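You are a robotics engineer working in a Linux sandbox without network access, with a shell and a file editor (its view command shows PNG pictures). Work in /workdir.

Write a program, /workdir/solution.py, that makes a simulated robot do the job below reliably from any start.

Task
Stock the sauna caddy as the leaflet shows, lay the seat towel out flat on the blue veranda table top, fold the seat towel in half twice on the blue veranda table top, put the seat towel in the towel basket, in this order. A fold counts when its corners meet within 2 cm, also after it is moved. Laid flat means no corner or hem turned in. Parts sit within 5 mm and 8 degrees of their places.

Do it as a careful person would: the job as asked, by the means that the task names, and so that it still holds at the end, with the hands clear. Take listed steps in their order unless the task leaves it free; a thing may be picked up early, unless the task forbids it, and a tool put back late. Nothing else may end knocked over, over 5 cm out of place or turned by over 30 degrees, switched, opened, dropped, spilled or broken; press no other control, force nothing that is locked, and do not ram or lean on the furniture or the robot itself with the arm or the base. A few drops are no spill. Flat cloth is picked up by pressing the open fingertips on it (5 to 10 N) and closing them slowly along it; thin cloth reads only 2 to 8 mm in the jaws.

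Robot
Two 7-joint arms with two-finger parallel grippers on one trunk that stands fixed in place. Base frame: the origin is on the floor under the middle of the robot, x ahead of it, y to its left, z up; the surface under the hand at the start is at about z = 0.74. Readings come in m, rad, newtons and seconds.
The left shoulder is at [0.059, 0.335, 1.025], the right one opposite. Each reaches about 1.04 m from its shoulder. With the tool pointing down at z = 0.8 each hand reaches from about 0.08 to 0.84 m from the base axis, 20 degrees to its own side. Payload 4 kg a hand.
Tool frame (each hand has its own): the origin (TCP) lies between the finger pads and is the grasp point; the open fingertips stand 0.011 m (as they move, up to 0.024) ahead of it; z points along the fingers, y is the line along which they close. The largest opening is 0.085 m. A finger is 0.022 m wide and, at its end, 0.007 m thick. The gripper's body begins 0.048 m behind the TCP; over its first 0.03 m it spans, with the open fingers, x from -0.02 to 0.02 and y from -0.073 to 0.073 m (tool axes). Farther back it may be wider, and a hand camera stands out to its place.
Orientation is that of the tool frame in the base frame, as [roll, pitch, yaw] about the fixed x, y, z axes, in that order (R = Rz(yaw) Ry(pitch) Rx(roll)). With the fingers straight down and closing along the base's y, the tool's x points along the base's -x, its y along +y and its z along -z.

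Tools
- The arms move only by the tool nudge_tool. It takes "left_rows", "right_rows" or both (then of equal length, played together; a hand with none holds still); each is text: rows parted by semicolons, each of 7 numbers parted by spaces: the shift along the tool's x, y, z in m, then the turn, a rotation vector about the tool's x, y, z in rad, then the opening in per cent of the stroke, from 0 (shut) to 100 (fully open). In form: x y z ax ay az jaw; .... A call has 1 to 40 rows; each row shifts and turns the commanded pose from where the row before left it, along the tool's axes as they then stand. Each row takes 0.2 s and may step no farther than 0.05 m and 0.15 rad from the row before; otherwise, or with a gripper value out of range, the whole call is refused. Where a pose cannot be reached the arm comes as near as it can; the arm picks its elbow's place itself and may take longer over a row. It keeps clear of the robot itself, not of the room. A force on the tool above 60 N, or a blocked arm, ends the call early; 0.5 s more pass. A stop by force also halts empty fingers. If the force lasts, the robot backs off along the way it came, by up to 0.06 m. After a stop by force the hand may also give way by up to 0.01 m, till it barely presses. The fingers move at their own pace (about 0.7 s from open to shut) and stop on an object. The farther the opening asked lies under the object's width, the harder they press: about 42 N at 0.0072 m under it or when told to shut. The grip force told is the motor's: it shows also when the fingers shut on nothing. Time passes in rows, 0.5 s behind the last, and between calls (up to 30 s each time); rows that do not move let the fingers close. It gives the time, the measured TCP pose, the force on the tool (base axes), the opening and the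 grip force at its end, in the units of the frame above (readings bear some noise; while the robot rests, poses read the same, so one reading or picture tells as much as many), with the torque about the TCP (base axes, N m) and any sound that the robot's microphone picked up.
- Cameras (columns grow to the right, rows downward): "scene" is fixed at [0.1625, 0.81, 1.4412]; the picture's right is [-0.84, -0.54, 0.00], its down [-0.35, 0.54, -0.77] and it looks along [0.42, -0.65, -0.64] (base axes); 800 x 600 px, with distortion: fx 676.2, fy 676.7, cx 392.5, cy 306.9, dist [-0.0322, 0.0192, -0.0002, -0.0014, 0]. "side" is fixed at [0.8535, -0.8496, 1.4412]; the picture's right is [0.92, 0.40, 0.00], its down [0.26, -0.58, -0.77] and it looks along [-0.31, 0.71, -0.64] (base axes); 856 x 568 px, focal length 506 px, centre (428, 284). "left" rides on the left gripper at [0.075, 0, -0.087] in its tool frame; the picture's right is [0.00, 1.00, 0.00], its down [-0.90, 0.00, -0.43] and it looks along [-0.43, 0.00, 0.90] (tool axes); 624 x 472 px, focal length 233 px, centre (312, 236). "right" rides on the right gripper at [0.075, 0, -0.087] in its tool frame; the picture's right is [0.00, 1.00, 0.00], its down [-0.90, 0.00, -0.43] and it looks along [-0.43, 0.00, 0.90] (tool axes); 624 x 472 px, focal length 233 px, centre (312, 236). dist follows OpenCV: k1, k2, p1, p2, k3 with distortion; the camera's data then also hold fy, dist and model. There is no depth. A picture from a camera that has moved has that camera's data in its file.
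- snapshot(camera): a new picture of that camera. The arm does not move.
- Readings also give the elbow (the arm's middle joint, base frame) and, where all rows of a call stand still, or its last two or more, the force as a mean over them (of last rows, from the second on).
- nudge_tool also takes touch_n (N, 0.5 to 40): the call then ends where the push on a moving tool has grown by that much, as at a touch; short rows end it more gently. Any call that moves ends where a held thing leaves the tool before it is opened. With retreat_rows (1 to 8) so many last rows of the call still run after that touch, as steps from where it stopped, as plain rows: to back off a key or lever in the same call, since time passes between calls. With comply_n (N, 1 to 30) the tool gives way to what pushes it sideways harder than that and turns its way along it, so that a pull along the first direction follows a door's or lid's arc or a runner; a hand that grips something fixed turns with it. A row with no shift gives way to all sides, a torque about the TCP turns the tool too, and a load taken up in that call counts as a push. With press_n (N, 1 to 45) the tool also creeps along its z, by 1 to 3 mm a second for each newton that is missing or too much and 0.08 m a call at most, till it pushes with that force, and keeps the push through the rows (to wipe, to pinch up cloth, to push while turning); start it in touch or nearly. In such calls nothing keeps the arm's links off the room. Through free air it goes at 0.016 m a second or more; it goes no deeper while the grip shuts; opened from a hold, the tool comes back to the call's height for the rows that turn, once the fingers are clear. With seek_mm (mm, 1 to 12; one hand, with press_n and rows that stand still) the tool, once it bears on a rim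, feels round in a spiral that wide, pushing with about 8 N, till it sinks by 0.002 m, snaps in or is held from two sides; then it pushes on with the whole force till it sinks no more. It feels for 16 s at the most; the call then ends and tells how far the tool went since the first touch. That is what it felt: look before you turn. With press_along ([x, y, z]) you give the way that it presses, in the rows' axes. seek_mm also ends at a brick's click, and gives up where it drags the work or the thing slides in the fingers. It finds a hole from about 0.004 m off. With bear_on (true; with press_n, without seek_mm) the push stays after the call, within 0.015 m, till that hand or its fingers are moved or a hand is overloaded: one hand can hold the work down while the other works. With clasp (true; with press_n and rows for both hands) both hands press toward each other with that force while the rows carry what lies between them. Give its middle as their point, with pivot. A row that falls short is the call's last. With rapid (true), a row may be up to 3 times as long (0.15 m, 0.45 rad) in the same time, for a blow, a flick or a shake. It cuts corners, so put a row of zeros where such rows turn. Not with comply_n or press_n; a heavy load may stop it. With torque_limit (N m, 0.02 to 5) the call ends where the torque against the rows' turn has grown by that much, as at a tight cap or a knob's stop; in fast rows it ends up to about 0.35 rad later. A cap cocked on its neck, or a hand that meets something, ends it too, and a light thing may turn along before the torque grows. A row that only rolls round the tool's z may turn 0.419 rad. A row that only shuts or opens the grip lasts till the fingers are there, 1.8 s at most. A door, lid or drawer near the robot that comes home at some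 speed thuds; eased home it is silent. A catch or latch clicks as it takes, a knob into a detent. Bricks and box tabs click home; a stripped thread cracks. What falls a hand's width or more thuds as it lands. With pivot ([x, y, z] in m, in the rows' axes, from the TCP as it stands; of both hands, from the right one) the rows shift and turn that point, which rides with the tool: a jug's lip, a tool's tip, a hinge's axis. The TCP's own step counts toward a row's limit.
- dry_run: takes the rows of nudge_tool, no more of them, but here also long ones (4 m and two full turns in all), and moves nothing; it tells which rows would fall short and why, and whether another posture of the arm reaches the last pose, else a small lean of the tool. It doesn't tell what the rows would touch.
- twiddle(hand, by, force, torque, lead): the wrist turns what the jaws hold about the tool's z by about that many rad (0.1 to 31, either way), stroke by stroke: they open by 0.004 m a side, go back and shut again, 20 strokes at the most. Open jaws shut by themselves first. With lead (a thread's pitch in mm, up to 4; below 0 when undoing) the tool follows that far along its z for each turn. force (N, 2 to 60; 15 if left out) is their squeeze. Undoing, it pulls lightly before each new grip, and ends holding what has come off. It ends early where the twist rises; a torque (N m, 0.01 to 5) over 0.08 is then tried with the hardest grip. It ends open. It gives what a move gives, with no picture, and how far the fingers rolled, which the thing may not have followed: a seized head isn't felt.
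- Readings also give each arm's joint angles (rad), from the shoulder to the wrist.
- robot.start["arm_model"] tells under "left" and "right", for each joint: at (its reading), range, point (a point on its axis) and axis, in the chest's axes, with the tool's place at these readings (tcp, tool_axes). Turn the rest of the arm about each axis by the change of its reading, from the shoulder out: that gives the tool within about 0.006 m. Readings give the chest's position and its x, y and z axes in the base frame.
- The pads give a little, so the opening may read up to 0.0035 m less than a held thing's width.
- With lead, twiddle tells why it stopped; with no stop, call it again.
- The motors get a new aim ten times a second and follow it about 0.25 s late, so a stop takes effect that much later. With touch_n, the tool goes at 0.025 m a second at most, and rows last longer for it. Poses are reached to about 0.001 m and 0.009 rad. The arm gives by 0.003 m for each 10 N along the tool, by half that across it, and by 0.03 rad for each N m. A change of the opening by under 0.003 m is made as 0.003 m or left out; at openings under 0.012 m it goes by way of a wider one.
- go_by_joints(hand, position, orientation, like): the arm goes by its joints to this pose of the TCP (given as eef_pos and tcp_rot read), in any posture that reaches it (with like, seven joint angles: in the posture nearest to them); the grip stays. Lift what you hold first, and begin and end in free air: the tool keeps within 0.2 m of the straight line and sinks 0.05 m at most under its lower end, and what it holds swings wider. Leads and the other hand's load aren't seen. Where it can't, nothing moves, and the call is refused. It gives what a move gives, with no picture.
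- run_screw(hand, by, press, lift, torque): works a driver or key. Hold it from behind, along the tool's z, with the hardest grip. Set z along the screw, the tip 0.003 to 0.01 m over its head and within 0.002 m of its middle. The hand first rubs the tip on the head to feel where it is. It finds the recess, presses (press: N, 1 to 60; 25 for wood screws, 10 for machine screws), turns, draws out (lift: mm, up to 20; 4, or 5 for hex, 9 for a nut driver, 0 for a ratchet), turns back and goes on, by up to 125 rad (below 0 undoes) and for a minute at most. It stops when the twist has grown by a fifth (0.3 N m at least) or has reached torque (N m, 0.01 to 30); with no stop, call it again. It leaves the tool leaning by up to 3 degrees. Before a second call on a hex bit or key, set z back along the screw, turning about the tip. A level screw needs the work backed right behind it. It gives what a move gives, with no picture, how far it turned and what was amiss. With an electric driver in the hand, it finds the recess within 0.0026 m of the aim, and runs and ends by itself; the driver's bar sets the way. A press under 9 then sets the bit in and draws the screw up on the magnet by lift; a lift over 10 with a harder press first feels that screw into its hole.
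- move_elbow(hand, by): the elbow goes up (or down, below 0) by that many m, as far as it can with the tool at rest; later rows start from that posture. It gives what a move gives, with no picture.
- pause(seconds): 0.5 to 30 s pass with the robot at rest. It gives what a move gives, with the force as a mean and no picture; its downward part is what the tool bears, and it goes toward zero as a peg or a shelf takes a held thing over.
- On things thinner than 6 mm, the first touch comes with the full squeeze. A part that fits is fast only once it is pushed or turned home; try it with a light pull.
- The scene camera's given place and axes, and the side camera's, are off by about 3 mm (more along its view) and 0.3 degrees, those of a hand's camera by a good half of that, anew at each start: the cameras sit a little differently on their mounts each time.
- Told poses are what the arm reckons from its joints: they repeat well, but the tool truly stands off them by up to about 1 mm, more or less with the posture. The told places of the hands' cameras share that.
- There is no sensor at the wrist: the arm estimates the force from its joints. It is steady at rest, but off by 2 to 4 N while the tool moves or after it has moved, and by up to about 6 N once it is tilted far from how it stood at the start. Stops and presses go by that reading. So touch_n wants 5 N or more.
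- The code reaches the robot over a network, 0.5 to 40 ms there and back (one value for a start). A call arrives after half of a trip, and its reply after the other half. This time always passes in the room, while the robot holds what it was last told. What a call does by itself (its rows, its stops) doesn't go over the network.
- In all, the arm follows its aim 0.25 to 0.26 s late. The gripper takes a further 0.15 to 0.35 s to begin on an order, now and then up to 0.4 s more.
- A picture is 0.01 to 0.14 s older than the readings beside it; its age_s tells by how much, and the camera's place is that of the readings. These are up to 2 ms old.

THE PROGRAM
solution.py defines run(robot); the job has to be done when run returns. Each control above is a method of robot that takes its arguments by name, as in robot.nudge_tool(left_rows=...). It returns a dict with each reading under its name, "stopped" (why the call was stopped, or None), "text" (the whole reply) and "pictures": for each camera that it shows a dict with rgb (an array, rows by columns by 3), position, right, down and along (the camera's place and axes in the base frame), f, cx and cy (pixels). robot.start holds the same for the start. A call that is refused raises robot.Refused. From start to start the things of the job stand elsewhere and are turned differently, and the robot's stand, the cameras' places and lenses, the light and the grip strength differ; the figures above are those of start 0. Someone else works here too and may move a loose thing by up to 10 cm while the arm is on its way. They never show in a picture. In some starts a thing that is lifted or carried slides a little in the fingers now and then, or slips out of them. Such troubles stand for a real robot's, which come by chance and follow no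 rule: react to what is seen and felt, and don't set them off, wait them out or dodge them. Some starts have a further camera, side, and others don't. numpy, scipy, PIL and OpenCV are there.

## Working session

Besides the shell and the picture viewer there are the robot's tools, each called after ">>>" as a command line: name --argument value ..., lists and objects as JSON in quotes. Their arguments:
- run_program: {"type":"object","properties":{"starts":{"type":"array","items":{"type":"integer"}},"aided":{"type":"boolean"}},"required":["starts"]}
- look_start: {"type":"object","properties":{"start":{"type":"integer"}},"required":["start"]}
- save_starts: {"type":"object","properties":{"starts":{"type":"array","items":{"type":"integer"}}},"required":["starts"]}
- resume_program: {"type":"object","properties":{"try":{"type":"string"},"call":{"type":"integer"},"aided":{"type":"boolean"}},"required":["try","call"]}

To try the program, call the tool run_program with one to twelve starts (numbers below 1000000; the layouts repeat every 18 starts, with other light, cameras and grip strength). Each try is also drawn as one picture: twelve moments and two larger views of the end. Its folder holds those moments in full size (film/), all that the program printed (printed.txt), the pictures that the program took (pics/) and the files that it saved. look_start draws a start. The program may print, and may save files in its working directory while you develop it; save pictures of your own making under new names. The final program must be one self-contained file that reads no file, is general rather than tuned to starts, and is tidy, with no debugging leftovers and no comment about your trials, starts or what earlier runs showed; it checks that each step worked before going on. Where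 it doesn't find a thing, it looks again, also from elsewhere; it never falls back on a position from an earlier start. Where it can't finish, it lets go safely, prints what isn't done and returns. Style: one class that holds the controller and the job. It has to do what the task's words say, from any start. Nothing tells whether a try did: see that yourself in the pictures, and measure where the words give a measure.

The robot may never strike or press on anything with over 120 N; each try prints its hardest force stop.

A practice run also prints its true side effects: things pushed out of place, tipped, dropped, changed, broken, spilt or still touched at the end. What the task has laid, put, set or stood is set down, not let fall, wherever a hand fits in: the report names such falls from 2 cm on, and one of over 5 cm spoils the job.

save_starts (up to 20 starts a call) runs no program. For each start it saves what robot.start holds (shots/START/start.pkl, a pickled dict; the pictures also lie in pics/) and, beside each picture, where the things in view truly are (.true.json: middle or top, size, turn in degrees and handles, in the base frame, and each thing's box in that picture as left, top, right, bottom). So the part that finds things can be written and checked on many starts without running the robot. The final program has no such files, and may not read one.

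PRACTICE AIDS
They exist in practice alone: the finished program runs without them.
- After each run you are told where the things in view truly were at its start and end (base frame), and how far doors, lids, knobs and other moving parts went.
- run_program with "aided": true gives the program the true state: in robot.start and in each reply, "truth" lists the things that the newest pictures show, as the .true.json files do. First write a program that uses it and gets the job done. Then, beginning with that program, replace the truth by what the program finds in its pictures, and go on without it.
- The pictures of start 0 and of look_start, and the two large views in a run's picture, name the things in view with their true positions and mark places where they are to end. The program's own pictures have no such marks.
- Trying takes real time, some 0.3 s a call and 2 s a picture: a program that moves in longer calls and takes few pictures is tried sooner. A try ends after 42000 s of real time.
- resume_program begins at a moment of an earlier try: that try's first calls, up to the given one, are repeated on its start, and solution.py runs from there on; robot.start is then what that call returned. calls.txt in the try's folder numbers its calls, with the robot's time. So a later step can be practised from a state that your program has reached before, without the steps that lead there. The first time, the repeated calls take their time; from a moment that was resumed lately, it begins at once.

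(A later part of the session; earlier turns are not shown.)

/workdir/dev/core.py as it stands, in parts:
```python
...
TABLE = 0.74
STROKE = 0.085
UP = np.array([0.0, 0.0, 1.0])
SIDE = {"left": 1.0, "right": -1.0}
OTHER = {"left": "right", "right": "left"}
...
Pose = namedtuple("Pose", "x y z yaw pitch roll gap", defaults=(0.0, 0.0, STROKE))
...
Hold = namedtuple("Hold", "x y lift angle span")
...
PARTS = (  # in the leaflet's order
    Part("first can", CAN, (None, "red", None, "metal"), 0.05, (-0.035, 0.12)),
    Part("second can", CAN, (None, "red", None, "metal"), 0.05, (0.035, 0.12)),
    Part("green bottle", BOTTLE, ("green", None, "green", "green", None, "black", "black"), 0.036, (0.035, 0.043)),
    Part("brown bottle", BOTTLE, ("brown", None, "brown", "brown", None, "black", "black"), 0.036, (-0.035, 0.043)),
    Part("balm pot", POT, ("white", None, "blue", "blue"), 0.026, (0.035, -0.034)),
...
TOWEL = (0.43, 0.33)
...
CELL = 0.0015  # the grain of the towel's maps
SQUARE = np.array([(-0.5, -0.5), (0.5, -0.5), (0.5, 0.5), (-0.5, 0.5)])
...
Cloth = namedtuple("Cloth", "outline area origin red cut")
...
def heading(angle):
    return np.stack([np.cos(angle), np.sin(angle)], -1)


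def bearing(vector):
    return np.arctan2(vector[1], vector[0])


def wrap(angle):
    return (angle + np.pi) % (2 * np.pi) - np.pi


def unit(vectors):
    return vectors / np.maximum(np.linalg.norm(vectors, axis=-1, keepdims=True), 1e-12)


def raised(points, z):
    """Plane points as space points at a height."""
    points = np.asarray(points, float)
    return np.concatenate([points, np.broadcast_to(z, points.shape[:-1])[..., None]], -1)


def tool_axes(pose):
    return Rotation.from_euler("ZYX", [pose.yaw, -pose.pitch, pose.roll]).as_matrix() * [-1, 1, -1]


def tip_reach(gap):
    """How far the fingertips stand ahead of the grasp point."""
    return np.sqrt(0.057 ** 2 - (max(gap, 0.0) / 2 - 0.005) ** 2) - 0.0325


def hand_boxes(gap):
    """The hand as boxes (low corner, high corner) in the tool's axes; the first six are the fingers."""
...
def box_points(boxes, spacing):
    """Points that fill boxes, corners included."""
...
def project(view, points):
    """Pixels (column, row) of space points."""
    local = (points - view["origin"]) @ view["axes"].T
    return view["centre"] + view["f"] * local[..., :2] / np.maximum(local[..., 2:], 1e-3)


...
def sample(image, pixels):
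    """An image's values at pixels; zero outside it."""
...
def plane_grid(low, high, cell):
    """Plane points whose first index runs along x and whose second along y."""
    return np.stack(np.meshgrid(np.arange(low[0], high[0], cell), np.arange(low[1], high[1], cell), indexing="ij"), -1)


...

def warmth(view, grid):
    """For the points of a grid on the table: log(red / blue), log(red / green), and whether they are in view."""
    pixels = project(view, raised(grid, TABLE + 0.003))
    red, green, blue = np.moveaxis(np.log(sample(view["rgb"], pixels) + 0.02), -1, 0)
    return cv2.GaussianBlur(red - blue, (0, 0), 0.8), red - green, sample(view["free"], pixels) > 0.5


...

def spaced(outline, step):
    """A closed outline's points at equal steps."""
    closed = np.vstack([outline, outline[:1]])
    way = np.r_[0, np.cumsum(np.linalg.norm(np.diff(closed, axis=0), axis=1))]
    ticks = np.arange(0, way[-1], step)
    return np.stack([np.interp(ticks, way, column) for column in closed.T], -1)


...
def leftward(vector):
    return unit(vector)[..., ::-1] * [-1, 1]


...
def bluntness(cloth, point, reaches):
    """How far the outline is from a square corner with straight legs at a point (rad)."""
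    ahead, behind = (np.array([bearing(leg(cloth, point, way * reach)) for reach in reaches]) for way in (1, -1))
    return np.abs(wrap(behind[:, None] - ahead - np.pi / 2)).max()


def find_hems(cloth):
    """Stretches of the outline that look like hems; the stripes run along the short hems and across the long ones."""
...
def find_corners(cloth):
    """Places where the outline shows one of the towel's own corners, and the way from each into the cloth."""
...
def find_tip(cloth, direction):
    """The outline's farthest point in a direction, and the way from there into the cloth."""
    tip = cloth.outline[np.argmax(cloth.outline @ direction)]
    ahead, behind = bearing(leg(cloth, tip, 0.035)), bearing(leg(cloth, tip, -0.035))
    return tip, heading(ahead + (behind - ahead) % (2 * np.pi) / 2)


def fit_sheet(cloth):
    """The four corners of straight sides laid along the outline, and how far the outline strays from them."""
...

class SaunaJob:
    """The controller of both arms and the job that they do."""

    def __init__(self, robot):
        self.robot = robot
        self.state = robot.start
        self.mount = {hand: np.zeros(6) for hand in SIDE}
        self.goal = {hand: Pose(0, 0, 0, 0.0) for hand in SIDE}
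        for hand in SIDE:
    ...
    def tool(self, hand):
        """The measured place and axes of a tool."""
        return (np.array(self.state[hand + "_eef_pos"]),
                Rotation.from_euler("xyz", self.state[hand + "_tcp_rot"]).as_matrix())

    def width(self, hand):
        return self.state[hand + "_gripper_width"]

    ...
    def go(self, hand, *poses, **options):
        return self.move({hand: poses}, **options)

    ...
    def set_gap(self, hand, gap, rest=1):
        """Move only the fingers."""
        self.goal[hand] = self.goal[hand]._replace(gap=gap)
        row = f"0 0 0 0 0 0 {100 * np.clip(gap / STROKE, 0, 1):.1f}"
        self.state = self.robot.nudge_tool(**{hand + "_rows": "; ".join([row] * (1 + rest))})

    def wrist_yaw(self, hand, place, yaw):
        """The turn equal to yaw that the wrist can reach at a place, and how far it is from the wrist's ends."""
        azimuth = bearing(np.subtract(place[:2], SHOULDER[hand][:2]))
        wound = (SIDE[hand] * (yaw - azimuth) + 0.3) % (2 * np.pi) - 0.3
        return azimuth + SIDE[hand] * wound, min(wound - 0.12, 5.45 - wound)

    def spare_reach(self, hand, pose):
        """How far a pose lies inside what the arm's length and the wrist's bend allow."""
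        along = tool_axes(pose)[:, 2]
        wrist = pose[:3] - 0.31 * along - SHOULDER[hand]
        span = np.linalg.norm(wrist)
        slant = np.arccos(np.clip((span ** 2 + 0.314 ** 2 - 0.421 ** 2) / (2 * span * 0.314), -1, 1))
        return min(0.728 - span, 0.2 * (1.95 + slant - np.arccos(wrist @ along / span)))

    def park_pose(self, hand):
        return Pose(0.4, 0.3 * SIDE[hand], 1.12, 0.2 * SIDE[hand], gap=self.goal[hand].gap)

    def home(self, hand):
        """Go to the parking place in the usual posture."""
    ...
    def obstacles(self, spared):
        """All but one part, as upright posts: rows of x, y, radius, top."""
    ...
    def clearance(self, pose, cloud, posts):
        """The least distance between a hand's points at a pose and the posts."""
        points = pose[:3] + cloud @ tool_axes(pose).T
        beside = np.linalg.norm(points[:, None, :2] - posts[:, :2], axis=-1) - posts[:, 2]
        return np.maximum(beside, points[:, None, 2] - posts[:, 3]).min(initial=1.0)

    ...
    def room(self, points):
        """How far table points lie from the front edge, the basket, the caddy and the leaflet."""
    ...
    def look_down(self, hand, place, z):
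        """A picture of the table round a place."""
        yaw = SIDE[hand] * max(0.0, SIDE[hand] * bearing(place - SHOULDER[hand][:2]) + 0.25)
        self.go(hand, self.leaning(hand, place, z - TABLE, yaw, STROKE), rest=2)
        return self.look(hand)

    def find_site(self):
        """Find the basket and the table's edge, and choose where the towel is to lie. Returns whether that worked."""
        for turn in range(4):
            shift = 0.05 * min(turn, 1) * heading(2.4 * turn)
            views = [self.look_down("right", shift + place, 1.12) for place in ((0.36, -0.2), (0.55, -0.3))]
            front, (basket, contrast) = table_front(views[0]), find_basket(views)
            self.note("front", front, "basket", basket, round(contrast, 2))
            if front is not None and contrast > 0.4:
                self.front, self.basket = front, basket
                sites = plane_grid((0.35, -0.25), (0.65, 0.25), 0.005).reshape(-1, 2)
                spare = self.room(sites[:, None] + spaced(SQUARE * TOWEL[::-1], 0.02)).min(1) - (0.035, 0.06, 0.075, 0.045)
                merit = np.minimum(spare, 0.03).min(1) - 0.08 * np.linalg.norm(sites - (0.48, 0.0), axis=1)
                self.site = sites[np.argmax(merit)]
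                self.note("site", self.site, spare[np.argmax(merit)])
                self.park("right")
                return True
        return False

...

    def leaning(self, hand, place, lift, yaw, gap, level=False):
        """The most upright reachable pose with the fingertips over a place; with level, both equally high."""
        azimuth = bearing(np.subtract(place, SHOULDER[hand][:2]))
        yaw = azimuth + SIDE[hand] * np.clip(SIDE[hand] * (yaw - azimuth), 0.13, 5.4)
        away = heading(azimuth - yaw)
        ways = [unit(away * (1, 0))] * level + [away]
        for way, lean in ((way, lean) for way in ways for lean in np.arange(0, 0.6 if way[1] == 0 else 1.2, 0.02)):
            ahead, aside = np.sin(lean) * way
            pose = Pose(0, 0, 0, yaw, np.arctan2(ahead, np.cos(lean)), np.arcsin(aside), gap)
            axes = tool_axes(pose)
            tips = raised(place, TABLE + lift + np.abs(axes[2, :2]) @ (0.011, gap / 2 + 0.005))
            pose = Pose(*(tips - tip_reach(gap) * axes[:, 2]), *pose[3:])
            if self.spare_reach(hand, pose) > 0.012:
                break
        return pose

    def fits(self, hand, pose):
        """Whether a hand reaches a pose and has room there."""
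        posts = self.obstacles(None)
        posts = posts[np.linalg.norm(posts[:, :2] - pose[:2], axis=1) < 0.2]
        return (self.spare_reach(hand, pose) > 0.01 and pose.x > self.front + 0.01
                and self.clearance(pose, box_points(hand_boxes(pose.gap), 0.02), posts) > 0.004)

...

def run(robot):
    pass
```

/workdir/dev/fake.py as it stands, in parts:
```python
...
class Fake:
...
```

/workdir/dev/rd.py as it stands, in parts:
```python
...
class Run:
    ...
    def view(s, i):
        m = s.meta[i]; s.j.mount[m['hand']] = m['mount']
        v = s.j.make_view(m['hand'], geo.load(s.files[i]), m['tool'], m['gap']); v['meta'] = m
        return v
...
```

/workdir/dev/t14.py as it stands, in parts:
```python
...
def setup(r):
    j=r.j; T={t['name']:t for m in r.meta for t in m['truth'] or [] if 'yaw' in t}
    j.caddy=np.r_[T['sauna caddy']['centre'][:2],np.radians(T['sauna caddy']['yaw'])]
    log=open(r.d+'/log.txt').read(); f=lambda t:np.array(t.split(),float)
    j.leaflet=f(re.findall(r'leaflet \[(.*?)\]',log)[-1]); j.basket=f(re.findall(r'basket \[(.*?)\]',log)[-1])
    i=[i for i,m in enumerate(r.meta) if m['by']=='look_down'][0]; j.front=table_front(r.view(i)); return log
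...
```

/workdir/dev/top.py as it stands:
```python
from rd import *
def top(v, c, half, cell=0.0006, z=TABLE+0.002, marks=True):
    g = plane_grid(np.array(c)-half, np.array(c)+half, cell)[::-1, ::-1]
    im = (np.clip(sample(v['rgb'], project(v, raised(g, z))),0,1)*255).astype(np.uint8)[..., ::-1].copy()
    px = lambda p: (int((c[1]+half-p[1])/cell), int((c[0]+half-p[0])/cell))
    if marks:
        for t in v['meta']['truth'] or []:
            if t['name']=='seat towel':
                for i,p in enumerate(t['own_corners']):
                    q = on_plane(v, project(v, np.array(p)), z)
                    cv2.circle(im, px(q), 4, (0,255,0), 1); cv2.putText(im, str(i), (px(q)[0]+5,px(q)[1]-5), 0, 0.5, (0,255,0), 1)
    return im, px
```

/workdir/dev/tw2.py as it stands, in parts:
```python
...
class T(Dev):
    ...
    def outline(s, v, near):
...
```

View /workdir/v/a.png

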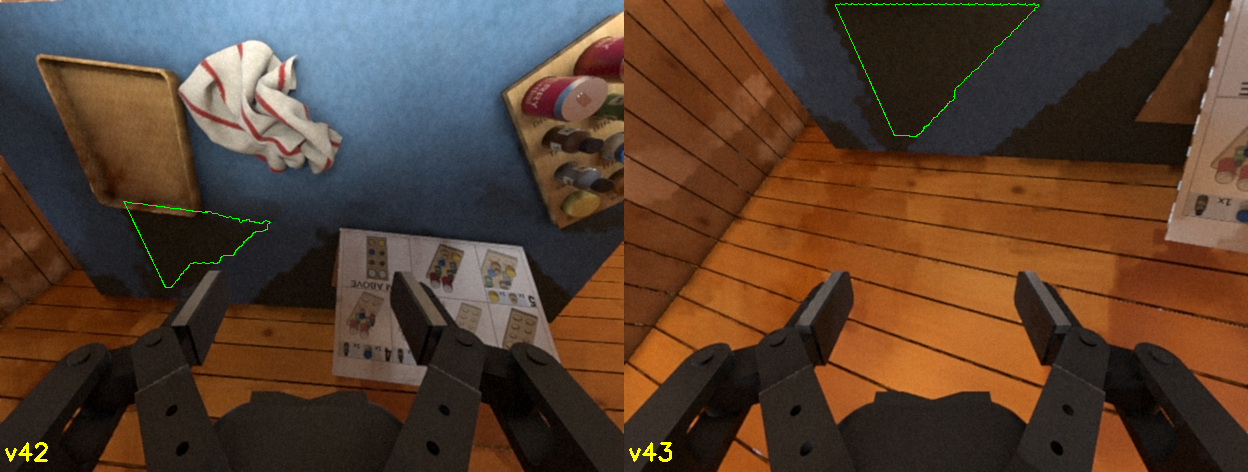

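```bash
cd /workdir/dev; cp core.py core_012.py; python - <<'EOF'
s=open('core.py').read()
# ---- vision
a=s.index('def warmth(view, grid):'); b=s.index('def spaced(outline')
s=s[:a]+'''def warmth(view, grid, z=TABLE + 0.003):
    """For the points of a level grid: log(red / blue), log(red / green), red, and whether they are in view."""
    pixels = project(view, raised(grid, z))
    red, green, blue = np.moveaxis(np.log(sample(view["rgb"], pixels) + 0.02), -1, 0)
    return cv2.GaussianBlur(red - blue, (0, 0), 0.8), red - green, np.exp(red), sample(view["free"], pixels) > 0.5


def table_front(view):
    """The x of the table's front edge, or None if too little of it shows."""
    grid = plane_grid((0.1, -0.4), (0.7, 0.4), 0.003)
    warm, _, _, shown = warmth(view, grid)
    blue = cv2.morphologyEx(np.uint8(shown & (warm < np.percentile(warm[shown], 8) + 0.3)), cv2.MORPH_OPEN, np.ones((9, 9)))
    first = blue.argmax(0)
    edge = grid[first[(first > 3) & shown[first - 3, np.arange(len(first))]], 0, 0]
    return np.percentile(edge, 30) if len(edge) > 40 else None


def map_cloth(view, grid, clear):
    """The largest red-striped thing that lies on the clear part of the blue table, or None."""
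    warm, redness, light, shown = warmth(view, grid)
    clear = clear & shown
    table = np.percentile(warm[clear], 20) if clear.any() else 0.0
    other = clear & (warm > table + 0.35)
    if other.sum() < 3000:
        return None
    lit = light > 0.38 * np.percentile(light[other], 95)  # the table is warm too where it lies in deep shadow
    mask = np.uint8(clear & lit & (warm > 0.4 * table + 0.6 * np.median(warm[other & lit])))
    mask = cv2.morphologyEx(cv2.morphologyEx(mask, cv2.MORPH_CLOSE, np.ones((3, 3))), cv2.MORPH_OPEN, np.ones((2, 2)))
    stripes = redness > np.median(redness[other & lit]) + 0.35
    contours = cv2.findContours(mask, cv2.RETR_EXTERNAL, cv2.CHAIN_APPROX_NONE)[0]
    for contour in sorted(contours, key=cv2.contourArea, reverse=True)[:3]:
        mask = cv2.drawContours(np.zeros_like(mask), [contour], 0, 1, cv2.FILLED)
        if np.sum(mask & stripes) > 100:
            return Cloth(grid[0, 0] + contour[:, 0, ::-1] * CELL, mask.sum() * CELL ** 2, grid[0, 0],
                         np.float32(mask & stripes), np.any(cv2.dilate(mask, np.ones((7, 7))) & ~shown))
    return None


'''+s[b:]
a=s.index('                spare = self.room(sites[:, None]'); b=s.index('                self.park("right")')
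s=s[:a]+'''                spare = self.room(sites[:, None] + spaced(SQUARE * TOWEL[::-1], 0.02)).min(1) - (0.055, 0.08, 0.09, 0.06)
                crowding = np.sum(np.minimum(spare, 0) ** 2, axis=1) + 0.02 * np.sum((sites - (0.48, 0.0)) ** 2, axis=1)
                self.site = sites[np.argmin(crowding)]
                self.note("site", self.site, spare[np.argmin(crowding)])
'''+s[b:]
a=s.index('    def fits(self, hand, pose):'); b=s.index('\n\ndef run(robot)')
s=s[:a]+'''    def nearest_yaw(self, hand, place, way):
        """The yaw nearest to the hand's own in which its fingers close along a way."""
        yaws = [self.wrist_yaw(hand, place, bearing(way) + turn) for turn in (np.pi / 2, -np.pi / 2)]
        return sorted(yaws, key=lambda choice: abs(choice[0] - self.goal[hand].yaw) + 10 * (choice[1] < 0))[0][0]

    def fits(self, hand, pose):
        """Whether a hand reaches a pose and has room there."""
        posts = self.obstacles(None)
        posts = posts[np.linalg.norm(posts[:, :2] - pose[:2], axis=1) < 0.2]
        return self.spare_reach(hand, pose) > 0.01 and self.clearance(pose, box_points(hand_boxes(pose.gap), 0.02), posts) > 0.004

    def apart(self, *poses):
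        """The least distance between the hands in two poses."""
        one, other = (pose[:3] + box_points(hand_boxes(pose.gap), 0.025) @ tool_axes(pose).T for pose in poses)
        return cdist(one, other).min()

    def park(self, *hands):
        """Take empty hands up and out of the way."""
        paths = {}
        for hand in hands:
            now = self.goal[hand]
            paths[hand] = [now if now.z > 0.88 else self.leaning(hand, now[:2], 0.13, now.yaw, now.gap),
                           self.park_pose(hand)._replace(gap=STROKE)]
        if not self.move(paths):
            for hand in hands:
                self.home(hand)

    def hands_at(self, hold, gap):
        return {hand: self.leaning(hand, hold[:2] + SIDE[hand] * hold.span / 2 * heading(hold.angle), hold.lift,
                                   hold.angle + self.twist[hand], gap) for hand in SIDE}

    def carry(self, *holds, gap=0.0, pace=0.04, **options):
        """Lead both hands together through some holds. Returns whether they arrived."""
        steps = []
        for hold in holds:
            change = np.subtract(hold, self.hold)
            count = int(np.ceil(max((np.linalg.norm(change[:3]) + abs(change[4]) / 2) / pace, abs(change[3]) / 0.1, 1)))
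            steps += [self.hands_at(Hold(*(self.hold + change * (k + 1) / count)), gap) for k in range(count)]
            self.hold = hold
        return self.move({hand: [step[hand] for step in steps] for hand in SIDE}, **options)

    def measure_hold(self):
        """Take the hold from where the shut fingertips are."""
        self.hold = hold_between(*(place + tip_reach(0) * axes[:, 2] - TABLE * UP for place, axes in map(self.tool, SIDE)))

    def grips(self, *hands):
        return all(self.goal[hand].gap == 0 and self.width(hand) > 0.0007 for hand in hands)

    def pinch(self, poses, press=True):
        """Close the fingertips slowly along the cloth and ease it off the table. Returns whether all hands have cloth."""
        closing = {}
        for hand, pose in poses.items():
            if press:
                self.go(hand, pose._replace(z=pose.z - 0.006), touch_n=6)
                self.note("touch", hand, np.round(pose, 3), round(self.tool(hand)[0][2] - pose.z, 4))
            level = self.tool(hand)[0][2] - 0.0035 if press else pose.z
            gaps = np.linspace(pose.gap, 0.0, 8)
            sag = np.abs(tool_axes(pose)[2, 1:]) @ [gaps / 2, [tip_reach(gap) for gap in gaps]]
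            levels = level + 0.8 * np.r_[0, sag[:-1] - sag[0]]
            closing[hand] = [pose._replace(x=pose.x + 0.001 * (k % 2), z=z, gap=gap) for k, (z, gap) in enumerate(zip(levels, gaps))]
        self.move(closing, rest=3)
        self.note("shut", [(self.width(hand), self.state[hand + "_ft_force"]) for hand in poses])
        self.move({hand: [path[-1]._replace(z=path[-1].z + rise) for rise in np.geomspace(0.0015, 0.02, 9)]
                   for hand, path in closing.items()}, rest=1)
        self.note("eased", [self.width(hand) for hand in poses])
        self.peek(*poses)
        return self.grips(*poses)

    def drop(self, *hands):
        """Open the fingers where they are and leave."""
        self.move({hand: [self.goal[hand]._replace(z=self.goal[hand].z + 0.001, gap=0.03)] for hand in hands}, rest=3)
        self.park(*hands)

    def pinch_tip(self, hand, tip, inward):
        """Pinch the cloth just inside a tip of its outline, and deeper in if that fails."""
        for depth in (0.02, 0.035, 0.06):
            place = tip + depth * inward
            pose = self.leaning(hand, place, 0.0, self.nearest_yaw(hand, place, inward), 0.04)
            if self.fits(hand, pose) and pose.x > self.front + 0.015 and self.apart(pose, self.goal[OTHER[hand]]) > 0.03:
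                above = self.leaning(hand, place, 0.14, pose.yaw, pose.gap)
                if self.go(hand, above, pose._replace(z=pose.z + 0.04)) and self.pinch({hand: pose}):
                    return True
                self.set_gap(hand, 0.04, rest=2)
                self.go(hand, above)
        return False

    def choose_twist(self, holds, gap):
        """Turn each hand's camera inward or outward, so that both have room in some holds. Returns whether they do."""
        options = {hand: [] for hand in SIDE}
        for halves in range(-1, 4):
            self.twist = {hand: SIDE[hand] * np.pi * halves for hand in SIDE}
            for hand in SIDE:
                poses = [self.hands_at(hold, gap)[hand] for hold in holds]
                strain = max(abs(pose.yaw - hold.angle - self.twist[hand]) for pose, hold in zip(poses, holds))
                if strain < 0.5 and all(self.fits(hand, pose) for pose in poses):
                    options[hand].append((self.twist[hand], 0.05 * strain + 0.0005 * halves, poses))
        best = -np.inf
        for (left, left_cost, left_poses), (right, right_cost, right_poses) in product(*options.values()):
            apart = min(0.05, *map(self.apart, left_poses, right_poses))
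            if apart > 0.02 and apart - left_cost - right_cost > best:
                best, self.twist = apart - left_cost - right_cost, {"left": left, "right": right}
        return best > -np.inf

    def plan_lay(self, grip, gap, end, way, length):
        """The holds that lift cloth till a length hangs free and draw it down along a way to an end; None without room."""
        high = Hold(*(end[:2] - (length + 0.025) * way), end.lift + length + 0.045, end.angle, grip.span)
        holds = [grip, Hold(*(2 * np.array(grip[:2]) + high[:2]) / 3, high.lift, grip.angle, grip.span), high,
                 high._replace(lift=end.lift + length + 0.014), shifted(end, -0.02 * way, 0.018), end, shifted(end, 0.018 * way)]
        if grip.x - grip.span / 2 * abs(np.cos(grip.angle)) > self.front + 0.012 and self.choose_twist(holds, gap):
            return holds
        self.note("no room", np.round(grip, 3), np.round(end, 3))
        return None

    def pinch_pair(self, hold, gap):
        """Pinch the cloth at both places of a hold, closing across the line between them. Returns whether that worked."""
        poses = self.hands_at(hold, gap)
        self.park(*SIDE)
        self.hold = Hold(0.45, 0.0, 0.25, np.pi / 2, 0.5)
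        ready = self.move({hand: [pose] for hand, pose in self.hands_at(self.hold, gap).items()})
        ready = ready and self.carry(hold._replace(lift=0.14), gap=gap)
        ready = ready and self.move({hand: [pose._replace(z=pose.z + 0.02)] for hand, pose in poses.items()}, rest=1)
        self.hold = hold._replace(lift=hold.lift + 0.02)
        if ready and (hold.lift == 0 or self.move({hand: [pose] for hand, pose in poses.items()})):
            return self.pinch(poses, press=hold.lift == 0)
        return False

    def lay(self, holds, gap, least=0.0):
        """Carry out a planned lay, if the jaws catch cloth of some least thickness. Returns whether all went well."""
        if not (self.pinch_pair(holds[0], gap) and all(self.width(hand) > least for hand in SIDE)):
            self.drop(*SIDE)
            return False
        hung = self.carry(self.hold._replace(lift=0.05), *holds[1:3], rest=5) and self.grips(*SIDE)
        self.note("hung", hung, [self.width(hand) for hand in SIDE])
        self.scene()
        if not (hung and self.carry(*holds[3:-1], pace=0.025)):
            self.abandon()
            return False
        self.release(holds[-1])
        return True

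    def release(self, hold):
        """Open the fingers on the way to a hold, and leave."""
        self.peek(*SIDE)
        self.carry(hold, gap=0.036, rest=3)
        self.carry(hold._replace(lift=0.15), gap=0.036)
        self.park(*SIDE)

    def abandon(self):
        """Set down in the clear whatever the hands still hold."""
        holding = [hand for hand in SIDE if self.grips(hand)]
        if holding and all(self.goal[hand].gap == 0 for hand in SIDE):
            self.measure_hold()
            aside = sum(SIDE[hand] for hand in holding) * self.hold.span / 2
            self.carry(self.hold._replace(lift=max(self.hold.lift, 0.25)),
                       Hold(self.site[0], self.site[1] - aside / 2, 0.4, np.pi / 2, self.hold.span))
        if len(holding) == 2:
            self.carry(Hold(self.site[0] + 0.08, self.site[1], 0.02, np.pi / 2, min(self.hold.span, 0.3)))
        elif holding:
            hand = holding[0]
            self.park(OTHER[hand])
            self.go(hand, *(self.leaning(hand, self.site + (ahead, SIDE[hand] * aside), lift, 0.0, 0.0)
                            for ahead, aside, lift in ((0.0, -0.05, 0.4), (0.05, 0.12, 0.02))))
        self.drop(*SIDE)

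    def draw_out(self, hand):
        """Hang the towel from one hand, draw it along the table, and pinch its tail with the other hand."""
        way = np.array([0.0, SIDE[hand]])
        here, line = np.array(self.goal[hand][:2]), self.site + (0.02, 0.0)
        self.go(hand, self.leaning(hand, (2 * here + line) / 3, 0.2, self.goal[hand].yaw, 0.0),
                self.leaning(hand, line - 0.18 * way, 0.55, 0.0, 0.0), rest=4)
        if not self.grips(hand):
            return False
        self.go(hand, *(self.leaning(hand, line + along * way, lift, 0.0, 0.0) for along, lift in ((0.0, 0.4), (0.19, 0.19), (0.23, 0.16))),
                pace=0.035)
        cloth = self.map_towel(self.look_down(OTHER[hand], line - 0.16 * way + (0.03, 0.0), 1.02)) if self.grips(hand) else None
        self.tell("kite")
        if cloth is None:
            return False
        tail = find_tip(cloth, -way)
        corners = [corner for corner in find_corners(cloth) if (corner[0] - tail[0]) @ way < 0.05]
        self.note("corners", np.round(corners, 3).tolist())
        return self.pinch_tip(OTHER[hand], *min(corners or [tail], key=lambda corner: corner[0] @ way))

    def stretch(self):
        """Lift the towel by both hands and part them until it is taut. Returns whether both still have it."""
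        self.measure_hold()
        self.twist = {hand: np.pi * np.round(self.goal[hand].yaw / np.pi) - np.pi / 2 for hand in SIDE}
        place = np.array(self.goal["left"][:2]), np.array(self.goal["right"][:2])
        self.move({hand: [self.leaning(hand, at, 0.17, self.twist[hand] + self.hold.angle, 0.0)] for hand, at in zip(SIDE, place)})
        self.hold = self.hold._replace(lift=0.17)
        if self.grips(*SIDE) and self.carry(Hold(*self.site, 0.3, np.pi / 2, min(self.hold.span, 0.3))):
            self.carry(self.hold._replace(span=0.51), touch_n=5)
            self.measure_hold()
            self.note("span", self.hold.span)
            self.carry(self.hold._replace(span=self.hold.span - 0.012))
        return self.grips(*SIDE)

    def open_heap(self, cloth, turn):
        """Take the towel by a tip and by the corner that then hangs lowest, and lay it down stretched between them."""
        middle = cloth.outline.mean(0)
        tips = sorted((find_tip(cloth, heading(angle)) for angle in np.arange(0, 2 * np.pi, np.pi / 8)),
                      key=lambda found: -np.linalg.norm(found[0] - middle))
        corners = sorted(find_corners(cloth), key=lambda found: bluntness(cloth, found[0], (0.018, 0.035, 0.05)))
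        tips = [(tip, inward) for tip, inward in corners[turn % 3 // 2:] + tips[2 * (turn % 4):]
                if np.all(self.room(tip + 0.02 * inward) > (0.02, 0.06, 0.07, 0.05))]
        tip, inward = tips[0] if tips else (middle, unit(self.site - middle))
        hand = "left" if tip[1] > middle[1] else "right"
        self.park(*SIDE)
        if not self.pinch_tip(hand, tip, inward):
            return self.park(hand)
        for passes in range(3):
            if not (self.draw_out(hand) and self.stretch()):
                return self.abandon()
            if self.hold.span > 0.36 or passes == 2:
                break
            self.carry(self.hold._replace(lift=0.06, span=min(self.hold.span, 0.28)))
            self.drop(hand)
            hand = OTHER[hand]
        line = self.site + (0.11, 0.0) + np.arange(-0.3, 0.3, 0.005)[:, None] * (0, 1)
        free = line[np.all(self.room(line) > (0.0, 0.075, 0.085, 0.045), axis=1) | (np.abs(line - self.site)[:, 1] < 0.15)]
        end = Hold(*free.mean(0), 0.008, np.pi / 2, min(self.hold.span, np.ptp(free[:, 1])))
        if not self.carry(shifted(end, (-0.3, 0.0), 0.31)._replace(span=self.hold.span), shifted(end, (-0.12, 0.0), 0.12), end, pace=0.03):
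            return self.abandon()
        self.release(end)

    def lay_by_hem(self, hem):
        """Take a hem by its ends and lay the towel out behind it. Returns whether there was room to try."""
        line = hem.line
        inward = leftward(line[-1] - line[0])
        ends = [end + 0.014 * unit(inner - end) + 0.012 * inward for end, inner in (line[:2], line[:-3:-1])]
        right, left = sorted(ends, key=lambda end: end[1] + 0.4 * end[0] * (line[0, 1] + line[-1, 1]) / 2)
        grip = hold_between(*raised([left, right], 0.0))
        if hem.drop == TOWEL[1]:
            angle, way = np.pi / 2, heading(np.pi if inward[0] < 0 and hem.merit > 0.8 else 0.0)
        else:
            angle = 0.0 if left[0] > right[0] else np.pi
            way = heading(angle + np.pi / 2)
        for short in (0.02, 0.04, 0.06):
            end = self.site + (hem.drop / 2 - short) * way
            holds = self.plan_lay(grip, 0.04, Hold(*end, 0.004, angle, grip.span), way, hem.drop - 0.02)
            if holds is not None:
                self.last_held = end
                self.lay(holds, 0.04)
                return True
        return False

    def smooth(self, corners):
        """Skim outward over each pair of opposite corners, just clear of the flat cloth."""
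        outward = unit(unit(corners - np.roll(corners, 1, 0)) + unit(corners - np.roll(corners, -1, 0)))
        self.park(*SIDE)
        for pair in ((0, 2), (1, 3)):
            paths = {}
            for hand, k in zip(SIDE, sorted(pair, key=lambda k: -corners[k, 1])):
                yaw = self.nearest_yaw(hand, corners[k], outward[k])
                for beyond, turn in product((0.02, 0.005, -0.01), (0.0, SIDE[hand] * np.pi, -SIDE[hand] * np.pi)):
                    path = [self.leaning(hand, corners[k] + along * outward[k], lift, yaw + turn, 0.0)
                            for along, lift in ((-0.07, 0.13), (-0.07, 0.025), (-0.07, 0.004), (beyond, 0.004), (beyond, 0.13))]
                    if abs(path[3].yaw - yaw - turn) < 0.5 and self.fits(hand, path[3]):
                        paths[hand] = path
                        break
            self.note("skim", {hand: np.round(path[3][:4], 2) for hand, path in paths.items()})
            if paths and self.move({hand: path[:2] for hand, path in paths.items()}):
                self.move({hand: path[2:4] for hand, path in paths.items()}, pace=0.02)
                self.move({hand: path[4:] for hand, path in paths.items()})
        self.park(*SIDE)

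    def lies_as(self, cloth, size, stray, misfit):
        """The corners, long side first, if the cloth lies as a rectangle of a size within some limits; otherwise None."""
        if cloth is None or cloth.cut:
            return None
        corners, strayed = fit_sheet(cloth)
        sides = np.linalg.norm(np.roll(corners, -1, 0) - corners, axis=1)
        first = int(sides[0] + sides[2] < sides[1] + sides[3])
        errors = np.roll(sides, -first) - np.tile(size, 2)
        self.note("sheet", np.round(errors * 1000), "stray", round(strayed * 1000, 1), "area", round(cloth.area / np.prod(size), 3))
        return np.roll(corners, -first, 0) if strayed < stray and np.abs(errors).max() < misfit else None

    def spread_towel(self):
        """Work the towel until it lies flat. Returns its corners, or None."""
        smoothed = False
        for turn in range(self.ROUNDS):
            cloth = self.see_towel(self.site)
            self.tell("round")
            corners = self.lies_as(cloth, TOWEL, *((0.009, 0.012) if smoothed else (0.035, 0.025)))
            if corners is not None and smoothed:
                return corners
            smoothed = corners is not None
            if smoothed:
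                self.smooth(corners)
            elif cloth is not None:
                hems = find_hems(cloth)
                hems.sort(key=lambda hem: 0.15 * (np.linalg.norm(hem.line[[0, -1]].mean(0) - self.last_held) < 0.09) - hem.merit)
                self.note("hems", [(np.round(hem.line[[0, -1]], 3).tolist(), round(hem.merit, 2)) for hem in hems[:3]])
                if not any(self.lay_by_hem(hem) for hem in hems[:8]):
                    self.open_heap(cloth, turn)
        return None

    def fold(self, corners, layers):
        """Fold a sheet in half across its long side: lift it by the line of the crease and draw it down again."""
        near, far = sorted(((corners[0] + corners[1]) / 2, (corners[2] + corners[3]) / 2), key=lambda end: end[0])
        inset = 0.014 * unit(far - near)
        grip = hold_between(*raised([near + inset, far - inset], 0.0))
        gap, angle, way = (0.04, np.pi / 2, heading(np.pi)) if layers == 1 else (self.FOLD_GAP, np.pi, heading(-np.pi / 2))
        length = TOWEL[layers - 1] / 2 - gap / 2 + 0.008
        holds = self.plan_lay(grip, gap, Hold(*(self.site + length / 2 * way), 0.004 * layers, angle, grip.span), way, length)
        return holds is not None and self.lay(holds, gap, least=0.004 * (layers - 1))

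    def stow(self):
        """Take the folded towel again by the crease where it was let go, and lay it in the basket."""
        return False
'''+s[b:]
s=s.replace('''    def leaning(self, hand, place, lift, yaw, gap, level=False):
        """The most upright reachable pose with the fingertips over a place; with level, both equally high."""''','''    def leaning(self, hand, place, lift, yaw, gap):
        """The most upright reachable pose with the fingertips over a place; near the table, both equally high."""''')
s=s.replace("ways = [unit(away * (1, 0))] * level + [away]","ways = [unit(away * (1, 0)), away] if lift < 0.03 else [away]")
s=s.replace('''class SaunaJob:''','''def hold_between(left, right):
    """The hold whose fingertips are at two points, given as x, y and height over the table."""
    return Hold(*(left + right) / 2, np.pi / 2 + wrap(bearing(left - right) - np.pi / 2), np.linalg.norm(left - right))


def shifted(hold, step, rise=0.0):
    return hold._replace(x=hold.x + step[0], y=hold.y + step[1], lift=hold.lift + rise)


class SaunaJob:''')
open('core.py','w').write(s)
EOF
cat > t15.py <<'EOF'
"""fake run of the towel stage on recorded cloth maps"""
from t14 import *
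from fake import Fake
import itertools, traceback
class F(SaunaJob):
    ROUNDS=7; FOLD_GAP=0.062
    def note(s,*a):
        if a[0] in('no room',): print('  ',*a)
    def tell(s,t): pass
    def peek(s,*a): pass
    def scene(s): pass
    def see_towel(s,place,z=1.13): return next(s.rounds)
    def map_towel(s,v): return next(s.kites)
    def move(s,paths,**kw):
        old=dict(s.goal); ok=super().move(paths,**kw); who=sys._getframe(1).f_code.co_name+'<'+sys._getframe(2).f_code.co_name
        full={h:[old[h]]+list(paths.get(h,[old[h]]*len(next(iter(paths.values()))))) for h in SIDE}
        fine={h:[Pose(*(np.array(a)+t*(np.array(b)-a))) for a,b in zip(full[h],full[h][1:]) for t in ((1,) if len(full[h])>10 else (0.25,0.5,0.75,1))] for h in SIDE}
        for h in paths:
            p=min(fine[h],key=lambda p:s.spare_reach(h,p))
            if s.spare_reach(h,p)<0.003: print('   reach',h,np.round(p,2),who)
            c=[s.clearance(p,box_points(hand_boxes(p.gap),0.03),s.obstacles(None)) if p.z<1.02 else 1 for p in fine[h]]
            if min(c)<0.002: print('   clear',h,round(min(c),3),np.round(fine[h][np.argmin(c)],2),who)
        a=list(map(s.apart,fine['left'],fine['right'])); k=np.argmin(a)
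        if a[k]<0.02: print('   apart',round(a[k],3),who,np.round(fine['left'][k][:6],2),np.round(fine['right'][k][:6],2))
        return ok
for d in sys.argv[1:]:
    q=Run(d); lg=setup(q); L=[(tag,q.j.map_towel(q.view(int(i)))) for i,tag in re.findall(r'v(\d+) .* T (\w+)',lg) if int(i)<len(q.meta)]
    print(d,[None if c is None else round(c.area/0.1419,2) for t,c in L if t=='round'])
    j=F(Fake()); j.caddy,j.leaflet,j.basket,j.front=q.j.caddy,q.j.leaflet,q.j.basket,q.j.front; j.stocked=list(PARTS)
    j.site=np.array(re.findall(r'site \[(.*?)\]',lg)[-1].split(),float)
    j.rounds=itertools.cycle([c for t,c in L if t=='round']); j.kites=itertools.cycle([c for t,c in L if t=='kite'])
    try:
        j.home('left'); j.home('right'); j.spread_towel()
        c=j.site+SQUARE[[1,2,3,0]]*TOWEL[::-1]; j.smooth(c)
        half=(TOWEL[1],TOWEL[0]/2)
        print(j.fold(c,1), j.fold(j.site+SQUARE[[1,2,3,0]]*half[::-1],2))
    except Exception: traceback.print_exc()
EOF
cd /tmp && time timeout 570 python /workdir/dev/t15.py 012_start{7,8,9,13,15,17} 2>&1 | cut -c1-200 | tail -90
```

```text
012_start7 [np.float64(0.28), np.float64(0.27), np.float64(0.26), np.float64(0.62), np.float64(0.2), np.float64(0.23)]
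   no room [ 0.475 -0.14   0.     2.596  0.249] [ 0.46  -0.175  0.004  3.142  0.249]
   no room [ 0.475 -0.14   0.     2.596  0.249] [ 0.46  -0.155  0.004  3.142  0.249]
   no room [ 0.475 -0.14   0.     2.596  0.249] [ 0.46  -0.135  0.004  3.142  0.249]
   no room [ 0.479 -0.143  0.     2.586  0.259] [ 0.46  -0.175  0.004  3.142  0.259]
   no room [ 0.479 -0.143  0.     2.586  0.259] [ 0.46  -0.155  0.004  3.142  0.259]
   no room [ 0.479 -0.143  0.     2.586  0.259] [ 0.46  -0.135  0.004  3.142  0.259]
True False
012_start8 [np.float64(0.28), np.float64(0.57), np.float64(0.91), np.float64(1.01), np.float64(1.01), np.float64(0.99)]
True False
012_start9 [np.float64(0.28), np.float64(0.63), np.float64(0.53), np.float64(0.48), np.float64(0.46), np.float64(0.95)]
   no room [ 0.532 -0.035  0.     1.966  0.391] [0.65  0.03  0.004 1.571 0.391]
   no room [ 0.532 -0.035  0.     1.966  0.391] [0.63  0.03  0.004 1.571 0.391]
   no room [ 0.532 -0.035  0.     1.966  0.391] [0.61  0.03  0.004 1.571 0.391]
   no room [0.568 0.195 0.    0.662 0.28 ] [0.505 0.225 0.004 0.    0.28 ]
   no room [0.568 0.195 0.    0.662 0.28 ] [0.505 0.205 0.004 0.    0.28 ]
   no room [0.568 0.195 0.    0.662 0.28 ] [0.505 0.185 0.004 0.    0.28 ]
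   no room [0.55  0.192 0.    0.731 0.247] [0.505 0.225 0.004 0.    0.247]
   no room [0.55  0.192 0.    0.731 0.247] [0.505 0.205 0.004 0.    0.247]
   no room [0.55  0.192 0.    0.731 0.247] [0.505 0.185 0.004 0.    0.247]
   no room [0.536 0.169 0.    0.74  0.263] [0.505 0.225 0.004 0.    0.263]
True False
012_start13 [np.float64(0.28), np.float64(0.58), np.float64(0.52), np.float64(0.51), np.float64(0.56), np.float64(0.56)]
   no room [ 0.519 -0.162  0.     2.427  0.296] [ 0.48  -0.22   0.004  3.142  0.296]
   no room [ 0.519 -0.162  0.     2.427  0.296] [ 0.48  -0.2    0.004  3.142  0.296]
   no room [ 0.519 -0.162  0.     2.427  0.296] [ 0.48  -0.18   0.004  3.142  0.296]
   no room [ 0.501 -0.151  0.     2.398  0.254] [ 0.48  -0.22   0.004  3.142  0.254]
   no room [ 0.501 -0.151  0.     2.398  0.254] [ 0.48  -0.2    0.004  3.142  0.254]
   no room [ 0.501 -0.151  0.     2.398  0.254] [ 0.48  -0.18   0.004  3.142  0.254]
   no room [ 0.474 -0.174  0.     2.53   0.22 ] [ 0.48  -0.22   0.004  3.142  0.22 ]
   no room [ 0.474 -0.174  0.     2.53   0.22 ] [ 0.48  -0.2    0.004  3.142  0.22 ]
   no room [ 0.474 -0.174  0.     2.53   0.22 ] [ 0.48  -0.18   0.004  3.142  0.22 ]
   no room [ 0.478 -0.176  0.     2.524  0.211] [ 0.48  -0.22   0.004  3.142  0.211]
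   no room [ 0.478 -0.176  0.     2.524  0.211] [ 0.48  -0.2    0.004  3.142  0.211]
   no room [ 0.478 -0.176  0.     2.524  0.211] [ 0.48  -0.18   0.004  3.142  0.211]
   no room [ 0.473 -0.173  0.     2.541  0.219] [ 0.48  -0.22   0.004  3.142  0.219]
   no room [ 0.473 -0.173  0.     2.541  0.219] [ 0.48  -0.2    0.004  3.142  0.219]
   no room [ 0.473 -0.173  0.     2.541  0.219] [ 0.48  -0.18   0.004  3.142  0.219]
   no room [ 0.482 -0.174  0.     2.576  0.236] [ 0.48  -0.22   0.004  3.142  0.236]
   no room [ 0.482 -0.174  0.     2.576  0.236] [ 0.48  -0.2    0.004  3.142  0.236]
   no room [ 0.482 -0.174  0.     2.576  0.236] [ 0.48  -0.18   0.004  3.142  0.236]
True False
012_start15 [None, None, None, None, np.float64(0.4), None]
True False
012_start17 [np.float64(0.28), np.float64(0.53), np.float64(0.69), np.float64(0.51), np.float64(0.58), np.float64(0.79)]
   apart 0.007 go<draw_out [0.4  0.3  1.12 0.2  0.   0.  ] [0.49 0.3  1.31 0.   0.62 0.71]
   apart 0.007 go<draw_out [0.4  0.3  1.12 0.2  0.   0.  ] [0.49 0.26 1.28 0.   0.51 0.58]
   no room [0.588 0.044 0.    1.641 0.371] [0.625 0.135 0.004 1.571 0.371]
   no room [0.588 0.044 0.    1.641 0.371] [0.605 0.135 0.004 1.571 0.371]
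   no room [0.588 0.044 0.    1.641 0.371] [0.585 0.135 0.004 1.571 0.371]
   apart 0.007 go<draw_out [0.4  0.3  1.12 0.2  0.   0.  ] [0.49 0.3  1.31 0.   0.62 0.71]
   apart 0.007 go<draw_out [0.4  0.3  1.12 0.2  0.   0.  ] [0.49 0.26 1.28 0.   0.51 0.58]
True False
real	2m1.085s
user	2m0.008s
sys	0m0.704s
```

```bash
cd /workdir; ls dev; wc -l dev/*.py
```

```text
__pycache__
air.py
core.py
core_012.py
corn.py
crop.py
devjob.py
fake.py
geo.py
ir1.py
ir2.py
lg.py
lib0.py
mont.py
rd.py
res.py
rounds.py
t1.py
t10.py
t11.py
t12.py
t13.py
t14.py
t15.py
t16.py
t17.py
t2.py
t3.py
t4.py
t5.py
t6.py
t7.py
t8.py
t9.py
top.py
tw1.py
tw2.py
tw3.py
    25 dev/air.py
  1298 dev/core.py
  1234 dev/core_012.py
    10 dev/corn.py
     8 dev/crop.py
    52 dev/devjob.py
    25 dev/fake.py
    20 dev/geo.py
    25 dev/ir1.py
    41 dev/ir2.py
    16 dev/lg.py
    56 dev/lib0.py
    16 dev/mont.py
    28 dev/rd.py
    36 dev/res.py
    16 dev/rounds.py
    16 dev/t1.py
    16 dev/t10.py
    13 dev/t11.py
    15 dev/t12.py
    33 dev/t13.py
    26 dev/t14.py
    37 dev/t15.py
    12 dev/t16.py
    19 dev/t17.py
    20 dev/t2.py
    22 dev/t3.py
    17 dev/t4.py
    20 dev/t5.py
    32 dev/t6.py
    25 dev/t7.py
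    14 dev/t8.py
    16 dev/t9.py
    12 dev/top.py
    96 dev/tw1.py
   141 dev/tw2.py
    51 dev/tw3.py
  3559 total
```

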